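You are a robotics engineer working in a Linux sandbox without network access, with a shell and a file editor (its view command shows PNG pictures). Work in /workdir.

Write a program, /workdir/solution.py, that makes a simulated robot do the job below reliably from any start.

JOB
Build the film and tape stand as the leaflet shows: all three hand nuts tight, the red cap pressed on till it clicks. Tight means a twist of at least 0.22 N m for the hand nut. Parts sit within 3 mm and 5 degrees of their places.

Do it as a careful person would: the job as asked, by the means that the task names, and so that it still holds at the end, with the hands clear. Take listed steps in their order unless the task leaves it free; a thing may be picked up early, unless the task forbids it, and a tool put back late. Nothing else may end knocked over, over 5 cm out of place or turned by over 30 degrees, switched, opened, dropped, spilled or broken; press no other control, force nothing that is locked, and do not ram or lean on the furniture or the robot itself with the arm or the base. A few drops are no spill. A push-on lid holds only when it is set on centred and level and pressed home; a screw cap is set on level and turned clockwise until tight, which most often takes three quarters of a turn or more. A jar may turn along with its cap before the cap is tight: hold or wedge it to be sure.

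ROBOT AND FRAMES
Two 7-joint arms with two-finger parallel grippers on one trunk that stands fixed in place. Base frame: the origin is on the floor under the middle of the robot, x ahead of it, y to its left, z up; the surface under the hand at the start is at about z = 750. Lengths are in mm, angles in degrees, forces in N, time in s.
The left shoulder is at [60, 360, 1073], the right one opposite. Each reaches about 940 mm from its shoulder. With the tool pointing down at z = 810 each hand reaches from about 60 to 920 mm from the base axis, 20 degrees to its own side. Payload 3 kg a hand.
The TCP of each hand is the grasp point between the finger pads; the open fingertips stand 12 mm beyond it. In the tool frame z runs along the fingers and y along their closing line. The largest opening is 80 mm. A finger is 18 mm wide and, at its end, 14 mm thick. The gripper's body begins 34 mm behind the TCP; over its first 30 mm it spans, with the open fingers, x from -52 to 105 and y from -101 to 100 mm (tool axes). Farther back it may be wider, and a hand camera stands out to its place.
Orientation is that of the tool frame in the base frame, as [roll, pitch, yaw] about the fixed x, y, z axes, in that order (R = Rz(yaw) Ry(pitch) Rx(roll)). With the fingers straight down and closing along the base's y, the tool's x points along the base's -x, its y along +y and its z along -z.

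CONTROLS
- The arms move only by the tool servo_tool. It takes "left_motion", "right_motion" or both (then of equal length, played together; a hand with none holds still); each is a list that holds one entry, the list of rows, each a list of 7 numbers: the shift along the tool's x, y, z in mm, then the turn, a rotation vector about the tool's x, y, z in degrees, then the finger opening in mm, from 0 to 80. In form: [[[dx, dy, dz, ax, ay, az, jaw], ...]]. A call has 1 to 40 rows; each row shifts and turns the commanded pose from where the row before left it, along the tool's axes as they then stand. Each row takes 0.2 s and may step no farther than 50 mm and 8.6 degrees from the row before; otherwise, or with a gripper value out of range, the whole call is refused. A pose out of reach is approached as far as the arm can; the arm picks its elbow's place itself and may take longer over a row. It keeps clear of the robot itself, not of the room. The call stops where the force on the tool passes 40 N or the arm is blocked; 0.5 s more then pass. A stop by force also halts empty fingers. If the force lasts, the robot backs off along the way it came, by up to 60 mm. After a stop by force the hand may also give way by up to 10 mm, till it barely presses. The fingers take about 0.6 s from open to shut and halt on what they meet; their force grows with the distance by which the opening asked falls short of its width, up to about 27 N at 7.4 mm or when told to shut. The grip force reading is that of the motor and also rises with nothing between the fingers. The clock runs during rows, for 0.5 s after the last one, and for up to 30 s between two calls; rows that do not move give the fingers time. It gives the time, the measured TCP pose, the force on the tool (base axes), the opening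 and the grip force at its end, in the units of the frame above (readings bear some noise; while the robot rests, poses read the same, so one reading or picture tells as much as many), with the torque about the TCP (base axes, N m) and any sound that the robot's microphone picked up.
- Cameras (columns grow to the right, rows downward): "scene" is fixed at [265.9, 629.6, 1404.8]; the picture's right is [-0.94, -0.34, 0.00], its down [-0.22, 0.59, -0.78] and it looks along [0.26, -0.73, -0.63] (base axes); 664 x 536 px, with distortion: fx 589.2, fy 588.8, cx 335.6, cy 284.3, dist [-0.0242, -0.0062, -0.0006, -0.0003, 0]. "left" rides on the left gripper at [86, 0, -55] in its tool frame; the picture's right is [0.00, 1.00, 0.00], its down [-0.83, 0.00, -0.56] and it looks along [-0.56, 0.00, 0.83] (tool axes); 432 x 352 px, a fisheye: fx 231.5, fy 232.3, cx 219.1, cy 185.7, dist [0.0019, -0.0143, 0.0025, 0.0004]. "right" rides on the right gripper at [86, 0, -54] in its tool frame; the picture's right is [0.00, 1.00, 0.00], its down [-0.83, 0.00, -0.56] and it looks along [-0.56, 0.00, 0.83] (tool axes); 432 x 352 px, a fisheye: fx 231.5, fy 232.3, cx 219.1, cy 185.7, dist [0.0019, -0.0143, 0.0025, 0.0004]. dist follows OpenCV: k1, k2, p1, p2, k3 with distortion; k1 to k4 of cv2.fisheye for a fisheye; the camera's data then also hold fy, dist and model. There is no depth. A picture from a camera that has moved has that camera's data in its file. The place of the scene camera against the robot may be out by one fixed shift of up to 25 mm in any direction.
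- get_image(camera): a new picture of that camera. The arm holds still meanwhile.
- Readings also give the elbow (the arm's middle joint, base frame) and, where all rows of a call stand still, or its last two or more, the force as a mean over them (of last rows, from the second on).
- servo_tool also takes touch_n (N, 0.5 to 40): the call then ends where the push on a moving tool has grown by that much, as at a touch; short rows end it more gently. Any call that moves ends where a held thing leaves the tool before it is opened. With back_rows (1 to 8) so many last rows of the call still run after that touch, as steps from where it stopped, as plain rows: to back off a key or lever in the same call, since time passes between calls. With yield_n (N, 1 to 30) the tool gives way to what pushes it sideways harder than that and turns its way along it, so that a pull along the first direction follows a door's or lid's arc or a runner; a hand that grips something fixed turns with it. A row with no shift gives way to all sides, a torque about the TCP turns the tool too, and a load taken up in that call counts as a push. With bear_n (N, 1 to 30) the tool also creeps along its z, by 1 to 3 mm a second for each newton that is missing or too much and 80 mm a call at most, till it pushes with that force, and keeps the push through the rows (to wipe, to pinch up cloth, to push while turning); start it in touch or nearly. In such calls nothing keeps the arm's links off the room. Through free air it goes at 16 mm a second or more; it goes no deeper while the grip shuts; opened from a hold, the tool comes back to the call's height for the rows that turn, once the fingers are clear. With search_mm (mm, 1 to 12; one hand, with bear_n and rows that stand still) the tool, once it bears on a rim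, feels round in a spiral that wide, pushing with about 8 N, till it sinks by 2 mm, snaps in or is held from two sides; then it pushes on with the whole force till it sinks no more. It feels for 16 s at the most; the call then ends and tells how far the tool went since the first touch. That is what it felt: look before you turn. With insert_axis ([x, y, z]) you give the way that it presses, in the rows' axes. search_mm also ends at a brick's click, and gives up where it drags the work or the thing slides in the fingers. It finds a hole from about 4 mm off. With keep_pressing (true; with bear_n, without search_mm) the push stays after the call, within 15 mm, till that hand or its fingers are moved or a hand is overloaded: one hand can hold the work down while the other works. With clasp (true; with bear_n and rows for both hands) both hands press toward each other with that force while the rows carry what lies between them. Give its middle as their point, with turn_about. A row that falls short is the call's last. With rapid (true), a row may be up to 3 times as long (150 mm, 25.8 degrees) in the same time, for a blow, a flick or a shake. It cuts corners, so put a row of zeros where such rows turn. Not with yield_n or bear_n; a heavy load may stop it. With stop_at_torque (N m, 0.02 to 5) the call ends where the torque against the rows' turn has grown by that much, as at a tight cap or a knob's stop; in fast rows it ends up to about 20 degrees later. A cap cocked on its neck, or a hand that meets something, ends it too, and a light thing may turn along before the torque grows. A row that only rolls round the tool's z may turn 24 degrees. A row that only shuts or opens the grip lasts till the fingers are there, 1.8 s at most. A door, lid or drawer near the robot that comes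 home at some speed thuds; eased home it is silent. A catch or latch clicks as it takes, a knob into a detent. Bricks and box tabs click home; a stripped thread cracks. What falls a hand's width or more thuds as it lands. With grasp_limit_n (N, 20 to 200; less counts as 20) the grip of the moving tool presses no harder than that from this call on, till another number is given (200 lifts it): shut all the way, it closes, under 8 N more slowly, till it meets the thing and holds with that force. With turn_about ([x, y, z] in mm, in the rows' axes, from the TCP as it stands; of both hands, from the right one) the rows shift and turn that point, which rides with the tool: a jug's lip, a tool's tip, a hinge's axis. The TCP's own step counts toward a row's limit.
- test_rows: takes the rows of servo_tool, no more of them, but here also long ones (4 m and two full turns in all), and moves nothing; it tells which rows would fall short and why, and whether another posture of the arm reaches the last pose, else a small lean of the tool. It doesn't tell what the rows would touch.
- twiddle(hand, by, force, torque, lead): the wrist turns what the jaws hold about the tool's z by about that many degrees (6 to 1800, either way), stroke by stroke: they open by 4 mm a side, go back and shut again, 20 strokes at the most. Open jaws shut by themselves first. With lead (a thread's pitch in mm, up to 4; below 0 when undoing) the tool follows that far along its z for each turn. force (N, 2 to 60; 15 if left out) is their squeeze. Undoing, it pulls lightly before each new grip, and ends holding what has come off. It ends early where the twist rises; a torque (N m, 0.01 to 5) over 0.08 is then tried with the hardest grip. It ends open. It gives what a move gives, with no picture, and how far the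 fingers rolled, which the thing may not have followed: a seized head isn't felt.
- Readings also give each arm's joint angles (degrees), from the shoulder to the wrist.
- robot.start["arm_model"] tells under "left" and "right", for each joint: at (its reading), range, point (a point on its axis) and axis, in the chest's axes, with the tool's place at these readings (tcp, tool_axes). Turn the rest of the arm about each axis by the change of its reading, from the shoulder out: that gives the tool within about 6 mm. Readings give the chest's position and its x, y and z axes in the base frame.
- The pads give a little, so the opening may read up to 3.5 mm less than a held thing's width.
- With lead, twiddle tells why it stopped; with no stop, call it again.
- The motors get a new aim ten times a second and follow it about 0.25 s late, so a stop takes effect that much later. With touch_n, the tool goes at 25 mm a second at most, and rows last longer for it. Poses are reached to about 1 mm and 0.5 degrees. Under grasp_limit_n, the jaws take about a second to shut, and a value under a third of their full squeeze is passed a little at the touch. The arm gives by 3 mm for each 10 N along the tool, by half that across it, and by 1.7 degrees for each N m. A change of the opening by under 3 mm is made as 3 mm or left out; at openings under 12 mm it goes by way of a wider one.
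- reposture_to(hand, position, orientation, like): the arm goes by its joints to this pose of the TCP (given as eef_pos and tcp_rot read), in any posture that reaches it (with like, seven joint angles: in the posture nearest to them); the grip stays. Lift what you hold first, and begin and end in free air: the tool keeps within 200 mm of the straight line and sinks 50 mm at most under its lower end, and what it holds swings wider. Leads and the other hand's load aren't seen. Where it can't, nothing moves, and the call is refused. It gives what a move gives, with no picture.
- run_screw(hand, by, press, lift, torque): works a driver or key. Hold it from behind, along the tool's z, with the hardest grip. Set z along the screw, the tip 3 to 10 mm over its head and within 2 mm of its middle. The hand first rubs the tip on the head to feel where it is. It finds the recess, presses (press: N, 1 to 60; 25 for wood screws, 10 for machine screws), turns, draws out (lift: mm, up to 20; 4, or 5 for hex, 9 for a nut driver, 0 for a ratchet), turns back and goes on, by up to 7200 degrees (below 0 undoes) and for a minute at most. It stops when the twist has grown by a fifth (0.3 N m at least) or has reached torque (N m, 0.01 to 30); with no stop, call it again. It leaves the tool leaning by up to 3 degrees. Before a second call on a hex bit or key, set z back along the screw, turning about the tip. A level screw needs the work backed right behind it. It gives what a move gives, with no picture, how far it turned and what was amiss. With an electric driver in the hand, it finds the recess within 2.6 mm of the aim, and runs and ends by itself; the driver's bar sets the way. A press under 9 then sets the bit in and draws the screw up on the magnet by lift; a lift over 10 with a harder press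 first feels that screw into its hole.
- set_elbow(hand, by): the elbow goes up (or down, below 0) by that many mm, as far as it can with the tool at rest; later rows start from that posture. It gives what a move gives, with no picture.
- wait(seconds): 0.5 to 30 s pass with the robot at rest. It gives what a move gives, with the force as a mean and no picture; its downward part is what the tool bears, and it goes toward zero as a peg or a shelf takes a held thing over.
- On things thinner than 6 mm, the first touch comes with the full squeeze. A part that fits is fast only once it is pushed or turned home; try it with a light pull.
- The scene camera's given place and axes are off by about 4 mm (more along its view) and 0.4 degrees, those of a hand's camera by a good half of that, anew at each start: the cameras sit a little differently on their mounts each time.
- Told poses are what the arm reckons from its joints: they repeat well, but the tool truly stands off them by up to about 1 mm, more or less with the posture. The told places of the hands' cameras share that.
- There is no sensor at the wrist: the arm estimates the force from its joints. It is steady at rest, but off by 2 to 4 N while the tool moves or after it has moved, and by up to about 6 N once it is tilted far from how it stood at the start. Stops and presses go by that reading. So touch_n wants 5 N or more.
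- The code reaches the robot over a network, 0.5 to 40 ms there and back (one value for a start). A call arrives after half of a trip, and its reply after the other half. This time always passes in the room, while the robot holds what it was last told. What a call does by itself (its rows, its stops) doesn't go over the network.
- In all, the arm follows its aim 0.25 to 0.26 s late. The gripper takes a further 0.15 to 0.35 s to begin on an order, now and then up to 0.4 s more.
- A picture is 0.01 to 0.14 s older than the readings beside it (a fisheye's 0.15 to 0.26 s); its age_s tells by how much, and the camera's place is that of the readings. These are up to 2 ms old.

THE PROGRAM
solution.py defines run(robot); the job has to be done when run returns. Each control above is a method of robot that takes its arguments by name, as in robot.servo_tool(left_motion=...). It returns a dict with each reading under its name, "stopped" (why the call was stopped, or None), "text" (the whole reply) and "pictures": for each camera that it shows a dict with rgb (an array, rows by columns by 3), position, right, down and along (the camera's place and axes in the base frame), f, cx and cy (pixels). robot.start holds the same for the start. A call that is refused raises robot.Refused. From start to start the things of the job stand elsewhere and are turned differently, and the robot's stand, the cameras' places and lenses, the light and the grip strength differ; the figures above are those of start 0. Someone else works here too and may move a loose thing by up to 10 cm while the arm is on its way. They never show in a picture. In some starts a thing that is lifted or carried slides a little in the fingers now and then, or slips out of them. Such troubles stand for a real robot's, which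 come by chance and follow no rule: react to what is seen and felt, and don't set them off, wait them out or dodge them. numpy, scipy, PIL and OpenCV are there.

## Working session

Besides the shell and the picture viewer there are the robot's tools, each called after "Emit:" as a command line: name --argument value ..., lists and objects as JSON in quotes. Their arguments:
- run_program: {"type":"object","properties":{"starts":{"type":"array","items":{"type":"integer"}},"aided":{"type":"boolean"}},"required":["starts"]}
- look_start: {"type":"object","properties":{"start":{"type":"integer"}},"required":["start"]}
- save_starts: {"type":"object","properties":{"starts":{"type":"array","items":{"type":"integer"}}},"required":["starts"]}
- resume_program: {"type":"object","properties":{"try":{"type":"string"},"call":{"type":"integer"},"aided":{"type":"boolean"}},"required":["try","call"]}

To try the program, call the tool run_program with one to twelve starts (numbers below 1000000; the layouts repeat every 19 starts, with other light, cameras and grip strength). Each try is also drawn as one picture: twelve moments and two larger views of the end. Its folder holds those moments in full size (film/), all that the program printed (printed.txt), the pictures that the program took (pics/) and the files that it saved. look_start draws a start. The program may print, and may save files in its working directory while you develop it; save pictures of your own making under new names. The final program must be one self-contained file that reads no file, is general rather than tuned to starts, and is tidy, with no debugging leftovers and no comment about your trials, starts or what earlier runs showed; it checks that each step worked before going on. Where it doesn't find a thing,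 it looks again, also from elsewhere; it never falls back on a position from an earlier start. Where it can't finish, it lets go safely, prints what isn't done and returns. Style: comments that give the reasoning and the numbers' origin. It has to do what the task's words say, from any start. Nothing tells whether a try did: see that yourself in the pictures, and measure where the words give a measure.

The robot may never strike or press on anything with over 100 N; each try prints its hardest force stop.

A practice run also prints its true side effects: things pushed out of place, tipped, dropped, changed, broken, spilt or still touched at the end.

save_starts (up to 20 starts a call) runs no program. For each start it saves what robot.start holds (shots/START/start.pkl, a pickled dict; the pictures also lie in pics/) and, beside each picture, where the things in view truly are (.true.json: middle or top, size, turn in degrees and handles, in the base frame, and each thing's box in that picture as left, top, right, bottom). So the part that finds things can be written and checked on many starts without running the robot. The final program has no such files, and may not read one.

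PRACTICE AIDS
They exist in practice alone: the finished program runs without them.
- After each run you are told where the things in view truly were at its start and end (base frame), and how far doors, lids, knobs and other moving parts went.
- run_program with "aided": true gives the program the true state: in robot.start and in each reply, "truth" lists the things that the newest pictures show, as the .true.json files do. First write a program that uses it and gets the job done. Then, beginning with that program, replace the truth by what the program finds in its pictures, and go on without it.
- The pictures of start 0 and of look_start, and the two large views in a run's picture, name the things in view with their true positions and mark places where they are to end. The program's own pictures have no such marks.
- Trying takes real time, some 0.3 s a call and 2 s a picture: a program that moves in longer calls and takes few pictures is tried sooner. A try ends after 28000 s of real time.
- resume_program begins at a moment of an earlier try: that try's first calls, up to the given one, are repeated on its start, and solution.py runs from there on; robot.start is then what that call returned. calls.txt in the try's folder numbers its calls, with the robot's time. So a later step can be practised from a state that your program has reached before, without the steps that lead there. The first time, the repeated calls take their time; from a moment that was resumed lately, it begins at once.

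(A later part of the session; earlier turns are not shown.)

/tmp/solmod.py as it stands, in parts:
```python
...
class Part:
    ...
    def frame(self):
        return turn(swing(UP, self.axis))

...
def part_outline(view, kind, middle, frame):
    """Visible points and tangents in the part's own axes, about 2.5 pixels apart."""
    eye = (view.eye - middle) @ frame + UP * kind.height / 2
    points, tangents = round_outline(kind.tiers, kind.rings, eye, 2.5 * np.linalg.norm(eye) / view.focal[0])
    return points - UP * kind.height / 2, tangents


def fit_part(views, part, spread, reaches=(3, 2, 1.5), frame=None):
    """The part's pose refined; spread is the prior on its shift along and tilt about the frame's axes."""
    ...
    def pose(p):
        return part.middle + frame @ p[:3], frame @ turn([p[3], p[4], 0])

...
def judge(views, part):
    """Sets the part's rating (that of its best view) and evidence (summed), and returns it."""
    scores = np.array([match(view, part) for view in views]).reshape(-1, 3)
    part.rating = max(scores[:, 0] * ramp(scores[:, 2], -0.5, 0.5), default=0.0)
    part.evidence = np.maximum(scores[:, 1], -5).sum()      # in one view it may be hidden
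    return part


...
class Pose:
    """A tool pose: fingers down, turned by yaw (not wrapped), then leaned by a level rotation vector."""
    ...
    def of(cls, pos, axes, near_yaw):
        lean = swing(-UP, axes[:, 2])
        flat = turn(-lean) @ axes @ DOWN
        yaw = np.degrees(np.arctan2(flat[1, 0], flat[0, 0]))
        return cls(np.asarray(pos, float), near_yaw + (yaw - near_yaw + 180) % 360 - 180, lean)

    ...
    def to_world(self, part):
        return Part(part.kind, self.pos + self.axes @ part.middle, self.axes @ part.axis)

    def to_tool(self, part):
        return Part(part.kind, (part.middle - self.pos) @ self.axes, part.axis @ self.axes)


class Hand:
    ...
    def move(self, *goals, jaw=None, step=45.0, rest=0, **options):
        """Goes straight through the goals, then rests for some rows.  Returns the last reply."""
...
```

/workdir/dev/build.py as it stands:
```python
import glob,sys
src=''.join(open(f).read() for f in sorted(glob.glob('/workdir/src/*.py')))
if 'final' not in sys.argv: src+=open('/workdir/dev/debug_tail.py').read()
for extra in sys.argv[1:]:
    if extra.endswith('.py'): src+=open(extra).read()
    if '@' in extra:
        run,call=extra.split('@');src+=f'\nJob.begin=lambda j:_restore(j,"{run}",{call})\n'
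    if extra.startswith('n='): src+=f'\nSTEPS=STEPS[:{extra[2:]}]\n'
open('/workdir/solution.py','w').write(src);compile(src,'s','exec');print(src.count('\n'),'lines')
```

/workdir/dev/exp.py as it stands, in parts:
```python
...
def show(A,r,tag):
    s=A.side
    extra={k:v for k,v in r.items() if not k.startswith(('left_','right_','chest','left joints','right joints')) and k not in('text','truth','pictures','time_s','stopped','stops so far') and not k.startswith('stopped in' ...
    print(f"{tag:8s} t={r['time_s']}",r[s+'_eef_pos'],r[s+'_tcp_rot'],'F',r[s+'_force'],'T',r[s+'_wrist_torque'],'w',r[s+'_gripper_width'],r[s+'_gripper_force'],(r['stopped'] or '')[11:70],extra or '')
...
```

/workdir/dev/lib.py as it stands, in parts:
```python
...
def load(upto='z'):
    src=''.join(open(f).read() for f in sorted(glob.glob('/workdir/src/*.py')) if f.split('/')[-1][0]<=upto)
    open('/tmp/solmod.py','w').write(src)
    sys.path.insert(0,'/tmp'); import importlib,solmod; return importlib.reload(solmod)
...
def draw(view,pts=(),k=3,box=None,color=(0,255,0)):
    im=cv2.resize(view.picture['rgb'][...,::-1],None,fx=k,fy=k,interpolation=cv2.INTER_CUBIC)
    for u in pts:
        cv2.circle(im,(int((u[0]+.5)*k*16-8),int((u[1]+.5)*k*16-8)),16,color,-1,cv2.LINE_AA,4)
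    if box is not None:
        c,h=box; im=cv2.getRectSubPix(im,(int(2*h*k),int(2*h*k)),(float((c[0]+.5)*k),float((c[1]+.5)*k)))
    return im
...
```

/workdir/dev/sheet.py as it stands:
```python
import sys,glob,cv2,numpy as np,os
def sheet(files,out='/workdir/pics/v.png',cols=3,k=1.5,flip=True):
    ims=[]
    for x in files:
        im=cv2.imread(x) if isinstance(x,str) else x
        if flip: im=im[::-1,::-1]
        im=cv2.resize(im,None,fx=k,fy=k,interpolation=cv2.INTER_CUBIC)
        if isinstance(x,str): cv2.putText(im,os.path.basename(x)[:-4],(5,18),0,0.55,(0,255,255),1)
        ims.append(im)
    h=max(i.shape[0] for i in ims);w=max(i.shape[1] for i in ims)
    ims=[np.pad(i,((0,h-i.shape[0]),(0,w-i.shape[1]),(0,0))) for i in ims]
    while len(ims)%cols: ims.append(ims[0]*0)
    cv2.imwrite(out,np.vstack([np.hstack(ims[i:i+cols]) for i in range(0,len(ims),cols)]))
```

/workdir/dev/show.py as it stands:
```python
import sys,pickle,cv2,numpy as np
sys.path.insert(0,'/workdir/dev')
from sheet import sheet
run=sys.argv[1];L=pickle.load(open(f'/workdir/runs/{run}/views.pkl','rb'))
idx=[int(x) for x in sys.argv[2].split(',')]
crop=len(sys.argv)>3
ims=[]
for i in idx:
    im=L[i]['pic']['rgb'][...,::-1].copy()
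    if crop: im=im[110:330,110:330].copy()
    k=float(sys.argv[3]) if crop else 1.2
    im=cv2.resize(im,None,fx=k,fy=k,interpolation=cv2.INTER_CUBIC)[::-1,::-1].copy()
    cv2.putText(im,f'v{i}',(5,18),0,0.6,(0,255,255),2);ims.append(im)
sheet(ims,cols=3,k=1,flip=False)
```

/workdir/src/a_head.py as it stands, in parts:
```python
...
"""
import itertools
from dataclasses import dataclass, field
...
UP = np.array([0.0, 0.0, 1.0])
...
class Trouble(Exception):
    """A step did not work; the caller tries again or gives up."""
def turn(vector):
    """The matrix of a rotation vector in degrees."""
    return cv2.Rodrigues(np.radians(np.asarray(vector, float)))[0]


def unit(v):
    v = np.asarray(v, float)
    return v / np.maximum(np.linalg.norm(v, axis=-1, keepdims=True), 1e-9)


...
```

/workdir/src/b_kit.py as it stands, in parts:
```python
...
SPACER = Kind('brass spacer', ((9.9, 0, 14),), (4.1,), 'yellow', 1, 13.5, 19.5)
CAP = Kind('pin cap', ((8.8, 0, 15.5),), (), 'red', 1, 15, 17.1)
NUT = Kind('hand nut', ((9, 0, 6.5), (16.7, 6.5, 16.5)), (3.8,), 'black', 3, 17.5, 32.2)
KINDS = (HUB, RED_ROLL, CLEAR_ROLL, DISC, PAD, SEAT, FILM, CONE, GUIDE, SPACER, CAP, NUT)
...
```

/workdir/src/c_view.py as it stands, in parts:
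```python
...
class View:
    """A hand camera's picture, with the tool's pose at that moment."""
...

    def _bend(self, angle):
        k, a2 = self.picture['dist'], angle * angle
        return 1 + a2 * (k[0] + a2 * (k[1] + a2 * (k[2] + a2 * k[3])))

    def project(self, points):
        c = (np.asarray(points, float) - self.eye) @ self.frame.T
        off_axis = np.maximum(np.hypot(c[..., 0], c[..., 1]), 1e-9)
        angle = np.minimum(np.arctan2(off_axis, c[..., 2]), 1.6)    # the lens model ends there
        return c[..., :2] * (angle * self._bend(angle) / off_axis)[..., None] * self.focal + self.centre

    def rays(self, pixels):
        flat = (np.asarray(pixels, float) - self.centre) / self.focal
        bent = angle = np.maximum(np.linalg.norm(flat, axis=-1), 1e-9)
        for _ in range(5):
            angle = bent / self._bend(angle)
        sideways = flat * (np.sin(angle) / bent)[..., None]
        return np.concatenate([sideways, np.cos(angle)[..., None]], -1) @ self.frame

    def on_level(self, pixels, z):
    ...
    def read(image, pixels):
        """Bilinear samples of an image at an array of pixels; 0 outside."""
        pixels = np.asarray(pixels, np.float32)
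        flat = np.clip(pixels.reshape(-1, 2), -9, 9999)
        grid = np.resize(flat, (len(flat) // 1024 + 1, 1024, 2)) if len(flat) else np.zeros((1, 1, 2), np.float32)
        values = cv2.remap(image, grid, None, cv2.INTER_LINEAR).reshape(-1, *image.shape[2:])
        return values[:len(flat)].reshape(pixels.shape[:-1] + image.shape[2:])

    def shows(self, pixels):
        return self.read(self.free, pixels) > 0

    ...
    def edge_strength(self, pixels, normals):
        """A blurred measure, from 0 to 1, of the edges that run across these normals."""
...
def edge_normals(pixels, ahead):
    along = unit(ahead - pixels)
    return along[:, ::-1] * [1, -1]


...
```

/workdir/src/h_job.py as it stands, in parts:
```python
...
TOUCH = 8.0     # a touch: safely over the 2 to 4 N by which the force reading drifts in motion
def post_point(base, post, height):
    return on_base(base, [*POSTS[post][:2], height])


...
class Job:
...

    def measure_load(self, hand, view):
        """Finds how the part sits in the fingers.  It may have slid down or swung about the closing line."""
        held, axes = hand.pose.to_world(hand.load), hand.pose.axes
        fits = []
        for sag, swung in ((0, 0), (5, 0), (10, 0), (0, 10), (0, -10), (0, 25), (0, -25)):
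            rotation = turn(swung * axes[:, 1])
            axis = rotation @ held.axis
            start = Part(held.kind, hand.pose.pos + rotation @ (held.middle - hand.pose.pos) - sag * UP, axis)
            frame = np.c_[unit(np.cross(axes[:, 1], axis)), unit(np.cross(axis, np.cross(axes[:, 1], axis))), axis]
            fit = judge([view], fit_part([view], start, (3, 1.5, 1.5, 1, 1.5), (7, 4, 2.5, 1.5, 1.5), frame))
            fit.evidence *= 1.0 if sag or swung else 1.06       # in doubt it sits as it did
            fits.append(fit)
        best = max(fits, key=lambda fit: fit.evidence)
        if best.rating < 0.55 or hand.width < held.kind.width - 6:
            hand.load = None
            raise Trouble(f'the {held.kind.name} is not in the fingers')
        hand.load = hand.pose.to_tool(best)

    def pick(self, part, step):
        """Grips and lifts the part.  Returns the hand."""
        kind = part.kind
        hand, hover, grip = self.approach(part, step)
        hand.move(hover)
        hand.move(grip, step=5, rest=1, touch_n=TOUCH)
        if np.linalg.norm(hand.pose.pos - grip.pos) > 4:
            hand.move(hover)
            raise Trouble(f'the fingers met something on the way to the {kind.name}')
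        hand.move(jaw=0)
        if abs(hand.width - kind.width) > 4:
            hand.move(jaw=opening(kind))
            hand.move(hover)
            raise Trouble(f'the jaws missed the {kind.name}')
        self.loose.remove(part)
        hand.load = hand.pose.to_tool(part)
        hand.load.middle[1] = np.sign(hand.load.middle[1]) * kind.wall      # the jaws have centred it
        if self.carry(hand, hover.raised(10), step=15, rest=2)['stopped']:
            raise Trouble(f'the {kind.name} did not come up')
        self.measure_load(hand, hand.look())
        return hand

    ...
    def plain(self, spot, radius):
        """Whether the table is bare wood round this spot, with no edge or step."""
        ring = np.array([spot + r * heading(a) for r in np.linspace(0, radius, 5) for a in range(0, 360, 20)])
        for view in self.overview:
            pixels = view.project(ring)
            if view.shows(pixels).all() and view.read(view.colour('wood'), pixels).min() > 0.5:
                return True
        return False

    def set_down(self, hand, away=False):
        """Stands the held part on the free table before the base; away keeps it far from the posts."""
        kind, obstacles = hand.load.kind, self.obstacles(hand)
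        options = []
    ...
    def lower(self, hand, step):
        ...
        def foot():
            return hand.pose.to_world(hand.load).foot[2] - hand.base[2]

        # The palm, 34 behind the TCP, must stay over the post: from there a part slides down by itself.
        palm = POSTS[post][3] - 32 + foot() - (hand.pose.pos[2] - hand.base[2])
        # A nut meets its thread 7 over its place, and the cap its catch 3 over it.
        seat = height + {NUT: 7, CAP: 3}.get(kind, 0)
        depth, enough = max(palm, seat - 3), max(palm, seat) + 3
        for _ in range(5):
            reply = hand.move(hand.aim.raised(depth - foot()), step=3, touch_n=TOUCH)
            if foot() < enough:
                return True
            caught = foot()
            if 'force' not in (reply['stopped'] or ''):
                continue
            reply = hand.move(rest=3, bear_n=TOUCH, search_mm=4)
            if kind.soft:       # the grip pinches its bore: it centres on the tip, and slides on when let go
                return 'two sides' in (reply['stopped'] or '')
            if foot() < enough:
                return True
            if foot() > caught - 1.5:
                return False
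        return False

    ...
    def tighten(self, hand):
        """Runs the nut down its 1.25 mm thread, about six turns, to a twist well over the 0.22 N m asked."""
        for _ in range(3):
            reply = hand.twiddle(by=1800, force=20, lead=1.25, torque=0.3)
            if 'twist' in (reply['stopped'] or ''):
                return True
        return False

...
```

View /workdir/runs/018_start10/film.png

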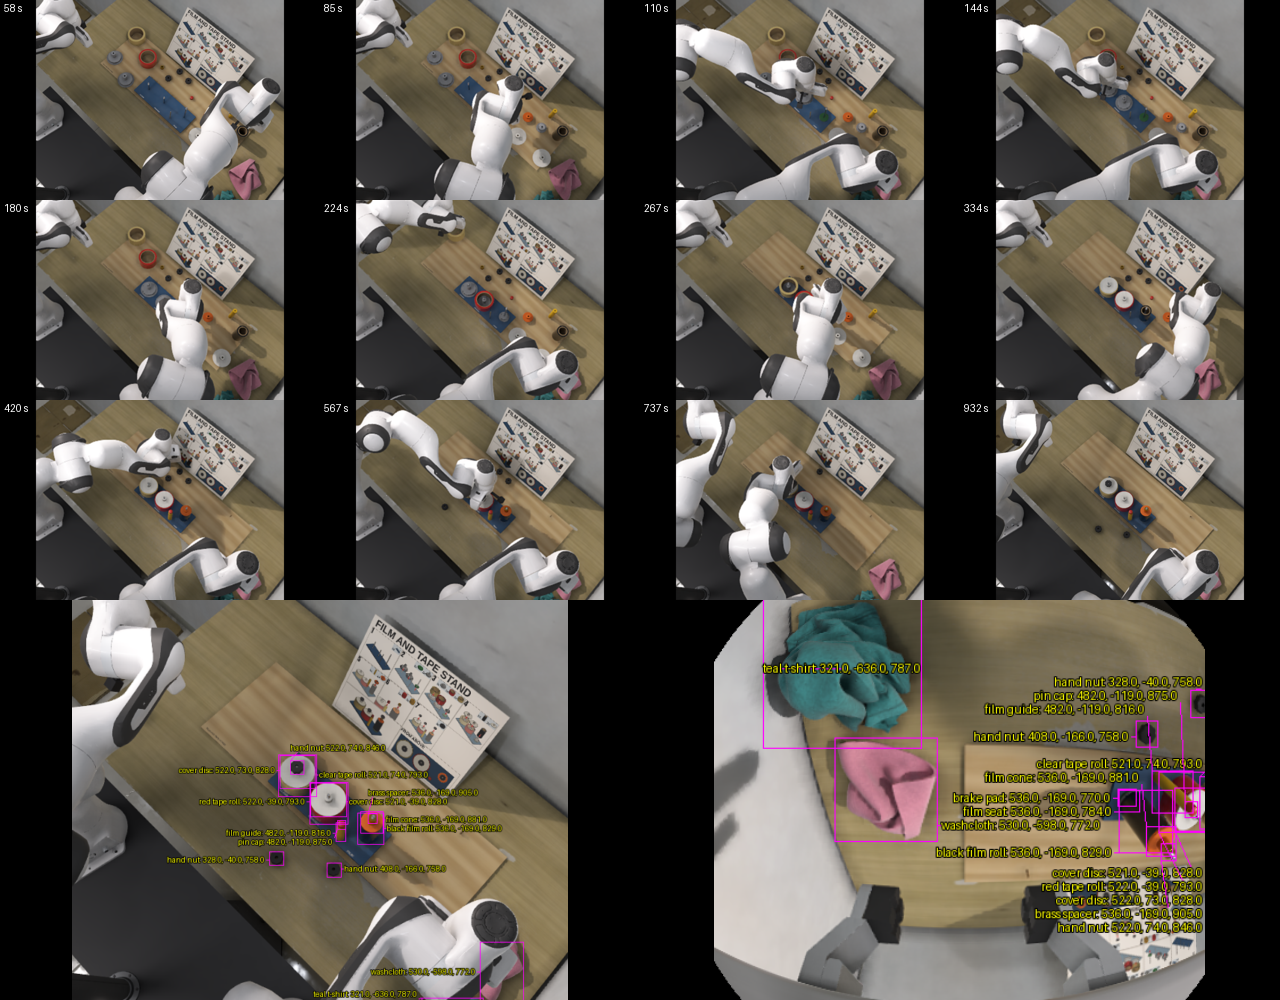

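```bash
cd /workdir
cat > dev/rv.py <<'E'
import sys,pickle,cv2,numpy as np
sys.path.insert(0,'/workdir/dev')
from lib import *
from sheet import sheet
S=load();K={k.name:k for k in S.KINDS}
def log(run): return pickle.load(open(f'/workdir/runs/{run}/views.pkl','rb'))
def V(d): return S.View(d['pic'],d['pos'],d['R'],d['jaw'],d['mount'],d['wood'])
def held(d,load=None):
    n,m,a=load or d['load'];return S.Part(K[n],d['pos']+d['R']@m,d['R']@a)
def px(v,p): return v.project(p.middle+S.part_outline(v,p.kind,p.middle,p.frame)[0]@p.frame.T)
def crop(v,p,parts=(),h=55,k=4,gain=1):
    im=draw(v,[u for q in parts for u in px(v,q)],k=k,box=(v.project(p.middle),h))
    return (255*(im/255.)**(1/gain)).astype(np.uint8)
E
cat > /tmp/a.py <<'E'
from rv import *
L=log('018_start10');ims=[]
for i in (53,54,57,58,61,62,67,68):
    d=L[i];v=V(d);p=held(d);ims+=[crop(v,p,gain=2)]
for i in (53,57,61,67):
    d=L[i];v=V(d);p=held(d);ims+=[crop(v,p,[p],gain=2)]
sheet(ims,cols=4,k=0.85)
E
PYTHONPATH=dev python3 /tmp/a.py
```

```text
Traceback (most recent call last):
  File "/tmp/a.py", line 1, in <module>
    from rv import *
  File "/workdir/dev/rv.py", line 1, in <module>
    import sys,pickle,cv2,numpy as np
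ModuleNotFoundError: No module named 'cv2'
```

View /workdir/pics/v.png

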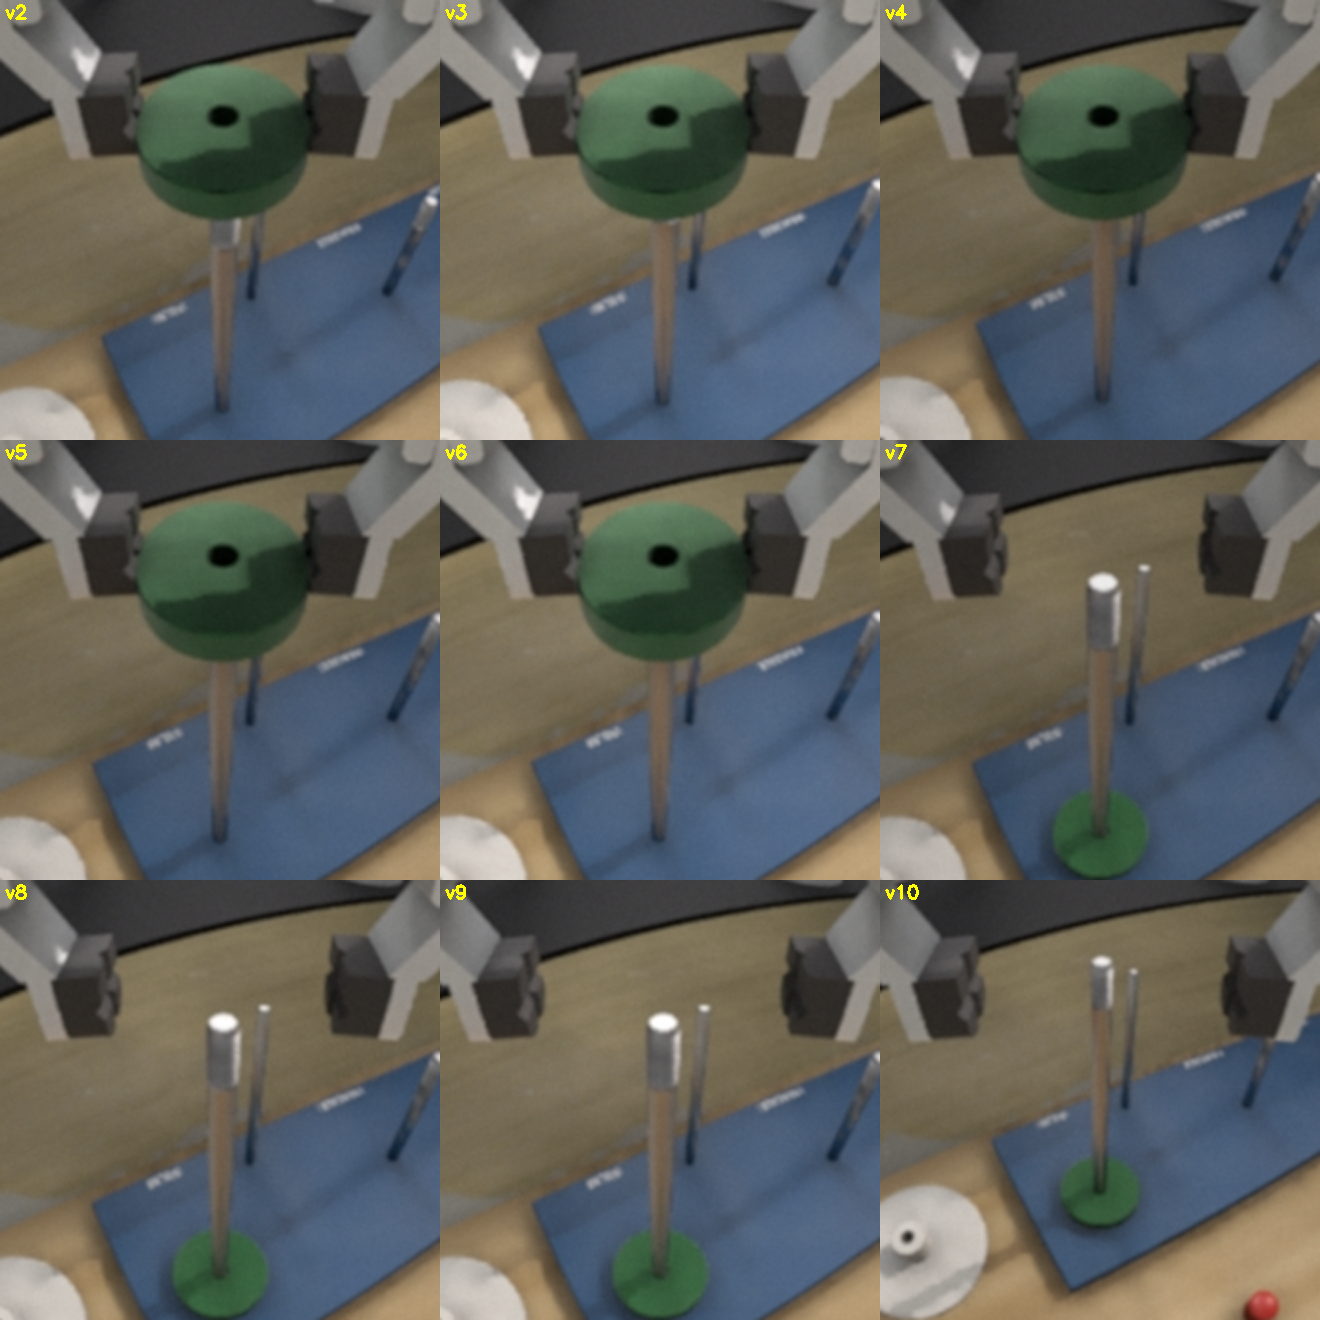

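```bash
cd /workdir && cat > dev/py <<'E'
#!/bin/bash
OMP_NUM_THREADS=1 PYTHONPATH=/workdir/dev:$PYTHONPATH exec python3 "$@"
E
chmod +x dev/py; dev/py /tmp/a.py
```

```text
(no output)
```

View /workdir/pics/v.png

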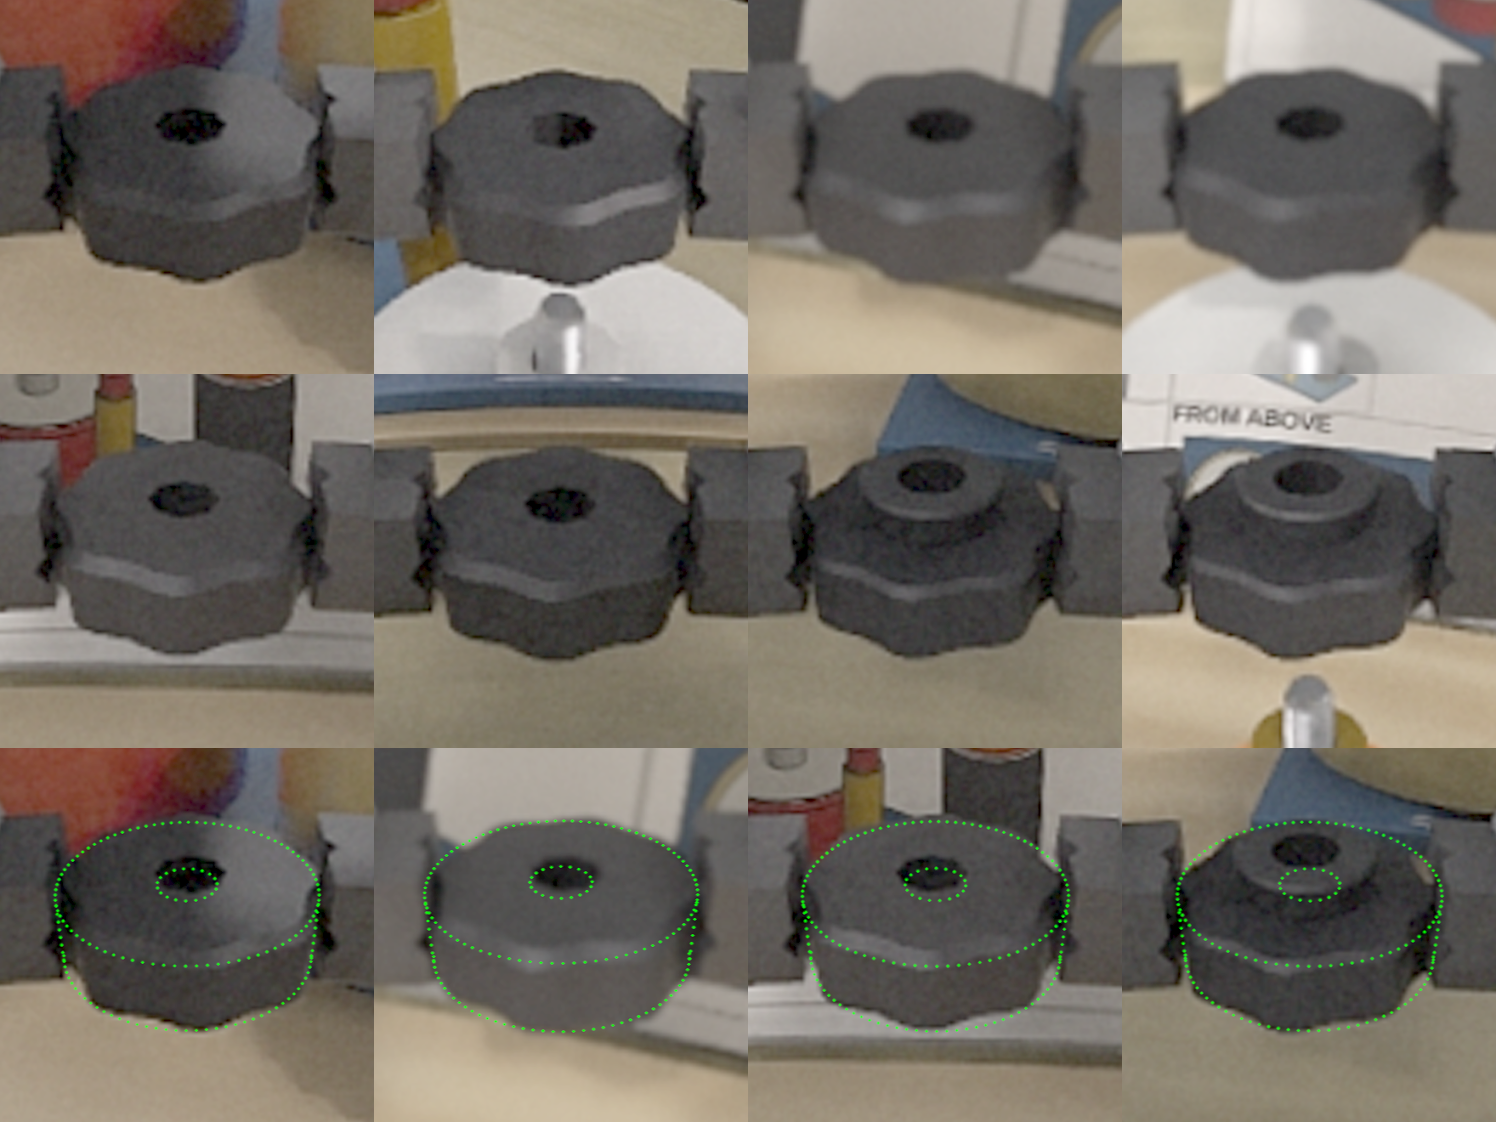

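```bash
cd /workdir && cat > /tmp/a.py <<'E'
from rv import *
L=log('018_start10');ims=[]
for i,h,k in ((2,70,3.2),(6,110,2),(14,70,3.2),(26,110,2),(30,110,2),(38,100,2.2),(42,70,3.2),(46,40,5.5),(50,40,5.5)):
    d=L[i];v=V(d);p=held(d);ims+=[crop(v,p,[p],h=h,k=k,gain=1.5)]
sheet(ims,cols=3,k=1.05)
E
dev/py /tmp/a.py
```

```text
(no output)
```

View /workdir/pics/v.png

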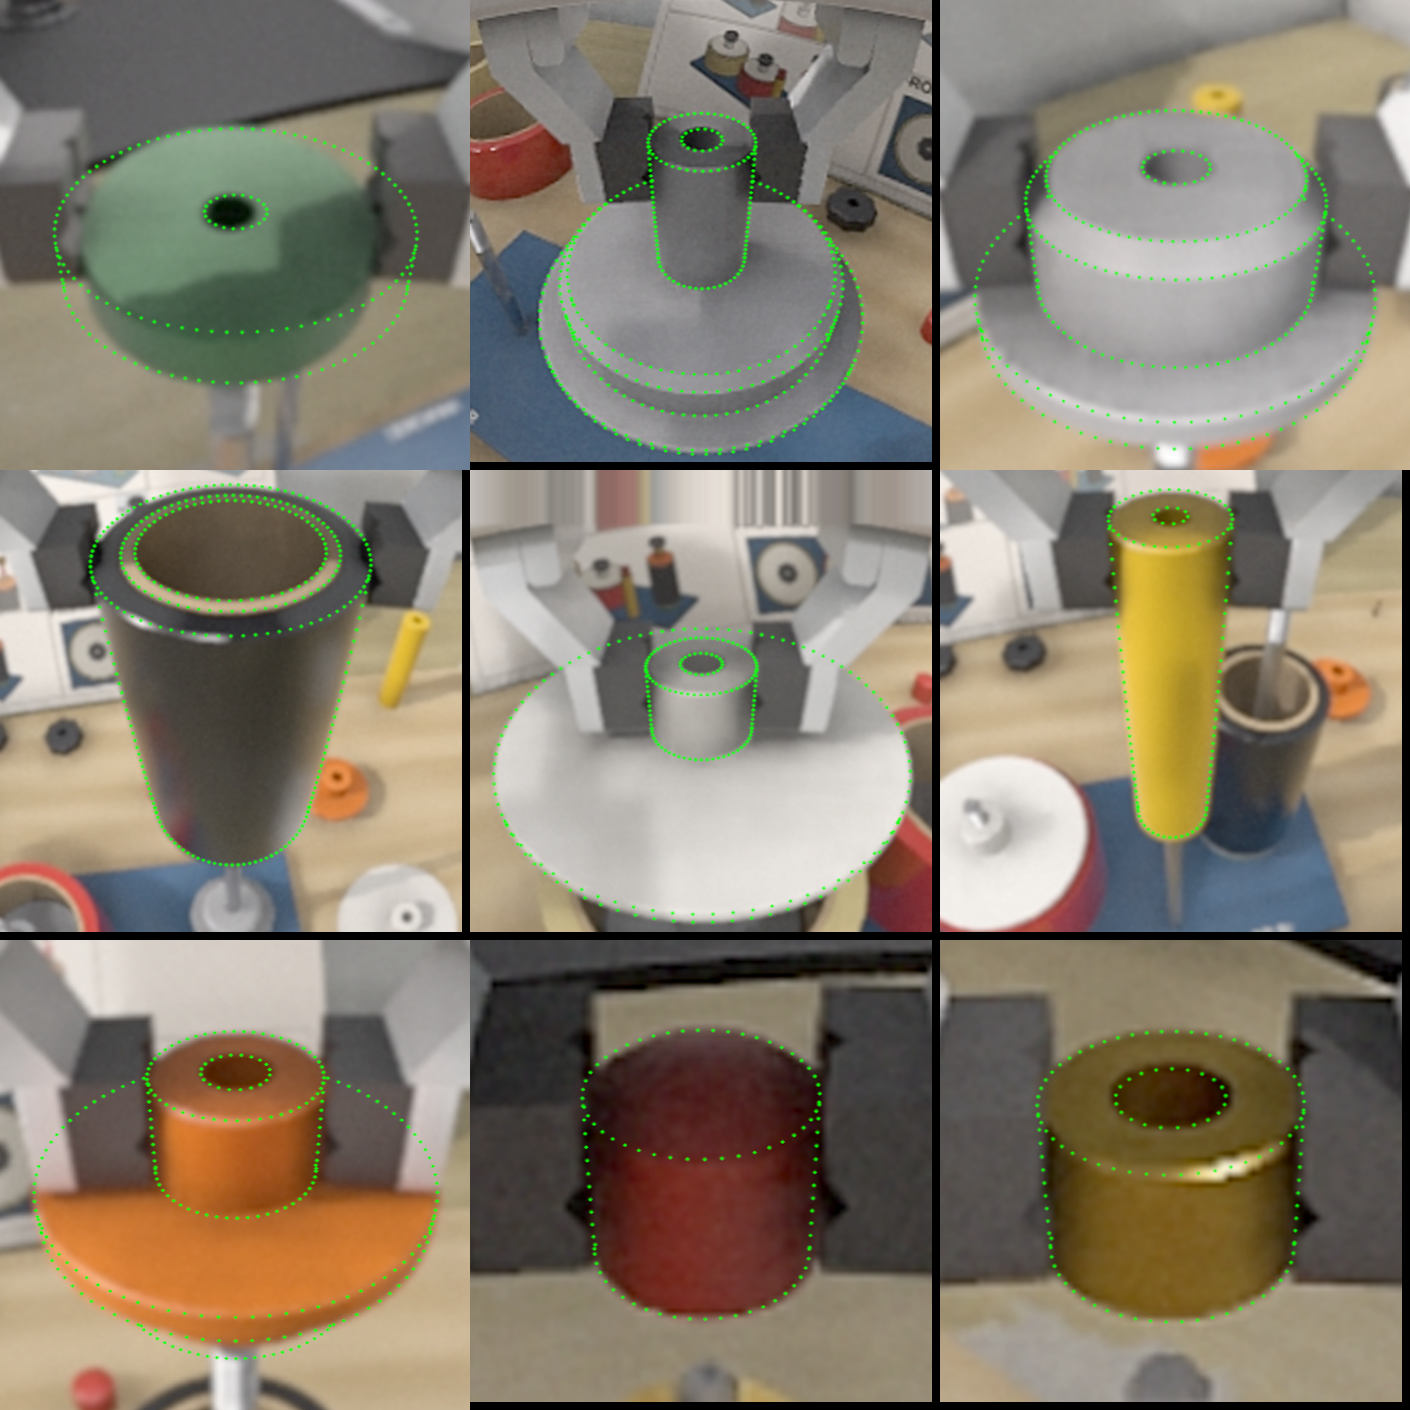

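```bash
cd /workdir && cat > /tmp/a.py <<'E'
from rv import *
import dataclasses
from scipy.optimize import minimize
L=log('018_start10')
def cost(v,p):
    pts,tan=S.part_outline(v,p.kind,p.middle,p.frame)
    pix=v.project(p.middle+pts@p.frame.T);n=S.edge_normals(pix,v.project(p.middle+(pts+.2*tan)@p.frame.T))
    sh=v.shows(pix);return -(v.edge_strength(pix,n)[sh]-0.3).sum()
# groups: (hover view, in-hand views, tcp pose at grip)
def groups(name,G):
    out=[]
    for hov,ins,tcp in G:
        out.append((V(L[hov]),[(V(L[i]),L[i]) for i in ins],np.array(tcp),L[hov]['R']))
    return out
def run(name,G,mk,x0):
    G=groups(name,G)
    def total(x,show=False):
        kind=dataclasses.replace(K[name],**mk(x[:len(x0)]));c=0;ims=[]
        for g,(hv,ins,tcp,R) in enumerate(G):
            dx,dy=x[len(x0)+2*g:][:2];foot=np.array([dx,dy,tcp[2]-756])
            for v,d in ins:
                p=S.Part(kind,d['pos']+d['R']@(foot-[0,0,kind.height/2]),d['R']@[0,0,-1.]);c+=cost(v,p)
                if show: ims.append(crop(v,p,[p],h=45,k=5,gain=2))
        if show: return ims
        return c
    x=np.r_[x0,np.zeros(2*len(G))]
    for it in range(2): x=minimize(total,x,method='Powell',options=dict(xtol=.05,ftol=1e-4,direc=np.eye(len(x))*.3),bounds=[(a-2.5,a+2.5) for a in x]).x
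    print(name,x.round(2),total(x));return total(x,True)
ims=run('hand nut',[(52,(53,54),(643.9,44.6,772.9)),(56,(57,58),(706.7,-46.4,772.2)),(60,(61,62),(716,27.9,772.4))],
  lambda x:dict(tiers=((9,0,x[0]),(x[1],x[0],x[2]),(x[3],x[2],17)),rings=(x[4],)),[6.5,16.3,16,15.2,3.9])
ims+=run('pin cap',[(44,(45,46),(646.8,-124,770.5))],lambda x:dict(tiers=((x[0],0,x[1]),(x[2],x[1],x[3]))),[8.8,14,7,16.3])
sheet(ims,cols=4,k=0.85)
E
dev/py /tmp/a.py
```

```text
hand nut [ 6.43 17.32 15.66 15.15  4.47 -1.32 -0.58 -0.17 -0.59 -0.29  0.61] -352.2656387567017
pin cap [ 7.81 14.56  6.85 17.17  0.31 -0.37] -30.983964205683264
```

View /workdir/pics/v.png

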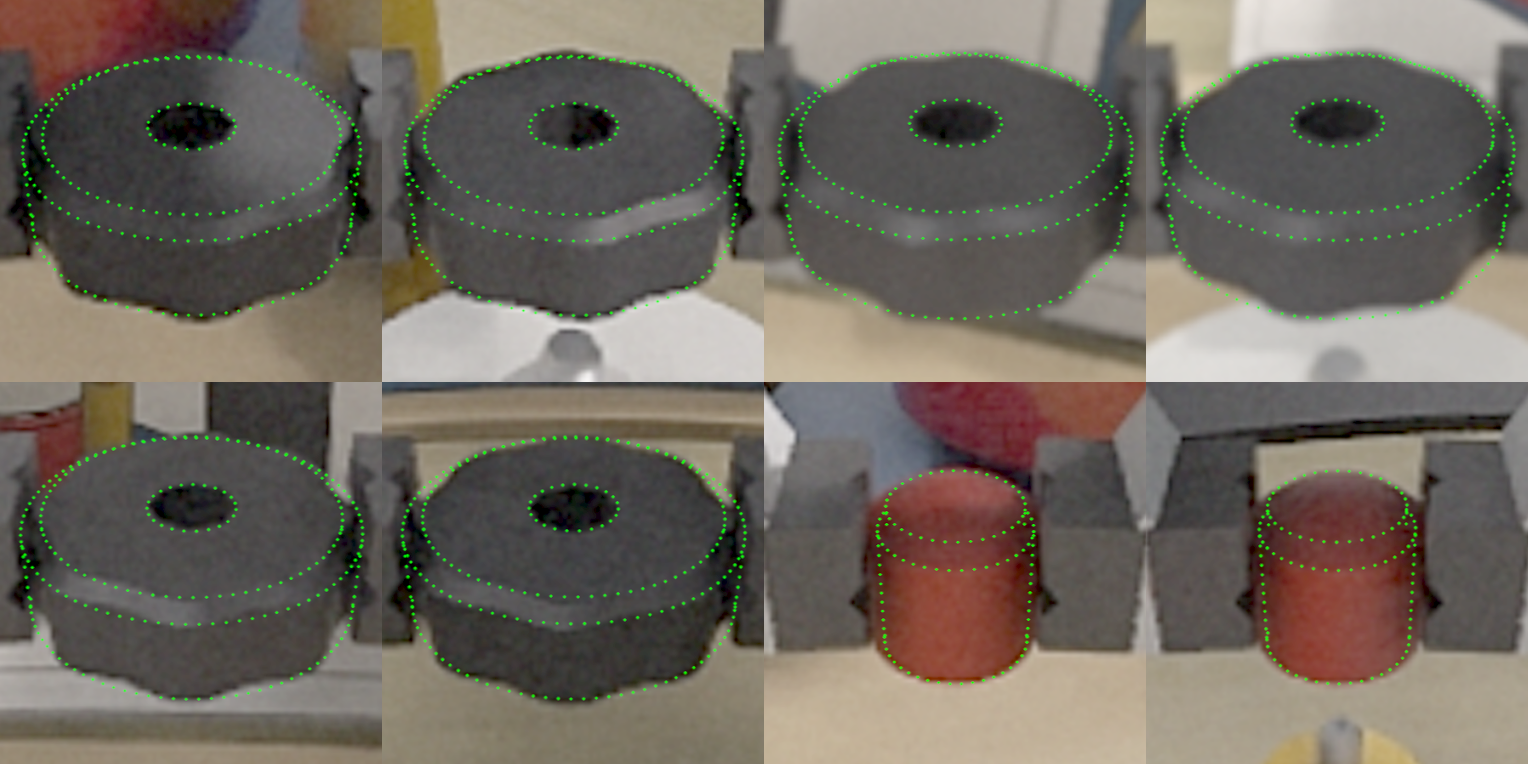

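```bash
cd /workdir && cat > dev/ed.py <<'E'
def sub(path,old,new,count=1):
    p='/workdir/src/'+path;s=open(p).read()
    assert s.count(old)>=1,(path,old[:60])
    assert count!=1 or s.count(old)==1,(path,'ambiguous',old[:60])
    open(p,'w').write(s.replace(old,new))
def between(path,a,b,new):
    p='/workdir/src/'+path;s=open(p).read()
    i=s.index(a);j=s.index(b,i+1) if b else len(s)
    open(p,'w').write(s[:i]+new+s[j:])
E
dev/py - <<'E'
from ed import *
sub('b_kit.py',"((9, 0, 6.5), (16.7, 6.5, 16.5)), (3.8,), 'black', 3, 17.5","((9, 0, 6.5), (16.7, 6.5, 15.8), (15.4, 15.8, 17)), (4.3,), 'black', 3, 17.5")
sub('b_kit.py',"((8.8, 0, 15.5),)","((8.8, 0, 16),)")
sub('c_view.py',"flat * (np.sin(angle) / bent)[..., None]\n        return np.concatenate([sideways, np.cos(angle)[..., None]], -1) @ self.frame\n",
"flat * (np.sin(angle) / bent)[..., None]\n        return np.concatenate([sideways, np.cos(angle)[..., None]], -1) @ np.linalg.inv(self.frame).T\n")
sub('c_view.py',"    def _bend(self",'''    def squeezed(self, scale):
        """The same picture, for a model that the jaws have squeezed to this share of its width."""
        view = copy.copy(self)
        view.frame = self.frame @ self.axes @ np.diag([1, scale, 1]) @ self.axes.T
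        return view

    def _bend(self''')
sub('a_head.py',"import itertools","import copy\nimport itertools")
between('h_job.py','    def measure_load','    def pick(','''    def measure_load(self, hand, view):
        """Finds how the part sits in the fingers.

        One view can hardly tell a slide down from a shift toward the camera or a small swing about
        the closing line.  Gravity favours the slide, so the others must fit clearly better.
        """
        held, axes = hand.pose.to_world(hand.load), hand.pose.axes
        if held.kind.soft:
            view = view.squeezed((hand.width + 1) / (2 * held.kind.radius))
        fits = []
        for sag, swung in ((0, None), (4, None), (9, None), (0, 0), (0, 10), (0, -10), (0, 25), (0, -25)):
            rotation = turn((swung or 0) * axes[:, 1])
            axis = rotation @ held.axis
            start = Part(held.kind, hand.pose.pos + rotation @ (held.middle - hand.pose.pos) - sag * UP, axis)
            frame = np.c_[unit(np.cross(axes[:, 1], axis)), unit(np.cross(axis, np.cross(axes[:, 1], axis))), axis]
            spread = (0.4, 0.7, 3, 0.4, 0.4) if swung is None else (3, 1.5, 3, 1, 3)
            fit = judge([view], fit_part([view], start, spread, (7, 4, 2.5, 1.5, 1.5), frame))
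            fit.evidence *= 1.2 if swung is None else 1.0
            fits.append(fit)
        best = max(fits, key=lambda fit: fit.evidence)
        if best.rating < 0.55 or hand.width < held.kind.width - 6:
            hand.load = None
            raise Trouble(f'the {held.kind.name} is not in the fingers')
        hand.load = hand.pose.to_tool(best)

''')
sub('h_job.py','''            reply = hand.move(rest=3, bear_n=TOUCH, search_mm=4)
''','''            reply = hand.move(rest=3, bear_n=TOUCH, search_mm=4)
            if np.linalg.norm((hand.pose.to_world(hand.load).foot - post_point(hand.base, post, 0))[:2]) > 5:
                return False    # it has slid off the tip
''')
sub('h_job.py','for _ in range(3):\n            reply = hand.twiddle','for _ in range(5):\n            reply = hand.twiddle')
sub('h_job.py','''                return True
        return False

    def height_on_post''','''                return True
            if reply['stopped']:
                break
        return False

    def height_on_post''')
E
cat > /tmp/a.py <<'E'
from rv import *
import types
L=log('018_start10')
for name,ins,z in (('hand nut',(53,54),16.9),('hand nut',(57,58),16.2),('hand nut',(61,62),16.4),('hand nut',(67,68),13.6),('pin cap',(45,46),14.5),('brass spacer',(49,50),12.6),('brake pad',(1,2),14),('cover disc',(33,34),16.9),('film guide',(37,38),95.4)):
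    k=K[name];h=types.SimpleNamespace(load=S.Part(k,np.array([0,0,z-k.height/2]),-S.UP))
    for i in ins:
        d=L[i];h.pose=S.Pose.of(d['pos'],d['R'],0);h.width=d['jaw'];v=V(d)
        S.Job.measure_load(None,h,v);print(name,i,h.load.foot.round(1),(h.load.axis*57.3).round(1)[:2],S.judge([v],h.pose.to_world(h.load)).rating.round(2))
E
dev/py /tmp/a.py; python3 dev/build.py
```

```text
hand nut 53 [ 0.  -0.2 16. ] [ 0.1 -0.1] 0.9
hand nut 54 [ 0.  -0.3 15.9] [ 0.1 -0.1] 1.17
hand nut 57 [-0.  -0.4 16.2] [ 0. -0.] 0.86
hand nut 58 [-0.  -0.7 16. ] [-0.  0.] 1.13
hand nut 61 [ 0.   0.4 16. ] [0.1 0. ] 0.89
hand nut 62 [ 0.5  0.6 16.1] [0.1 0. ] 1.1
hand nut 67 [-0.  -0.1 16.6] [ 0. -0.] 1.04
hand nut 68 [-0.   0.2 16.9] [0.1 0. ] 1.11
pin cap 45 [-0.2  0.1 14.5] [-0. -0.] 1.0
pin cap 46 [-0.3  0.1 14.9] [-0.  0.] 0.9
brass spacer 49 [-0.1 -0.  12.6] [-0.  0.] 1.24
brass spacer 50 [-0.1 -0.  12.5] [-0.2  0. ] 1.28
brake pad 1 [-0.2  0.7 13. ] [-0.3  0.1] 0.69
brake pad 2 [-0.3  1.  13.2] [-0.2  0. ] 0.76
cover disc 33 [-0.5 -0.4 15.3] [-0.1 -0. ] 1.03
cover disc 34 [-0.8 -0.5 14.9] [-0.1 -0. ] 1.12
film guide 37 [-0.1 -0.6 95. ] [-0.   0.1] 1.11
film guide 38 [ 0.2 -0.3 95.5] [-0.1 -0.1] 1.16
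1459 lines
```

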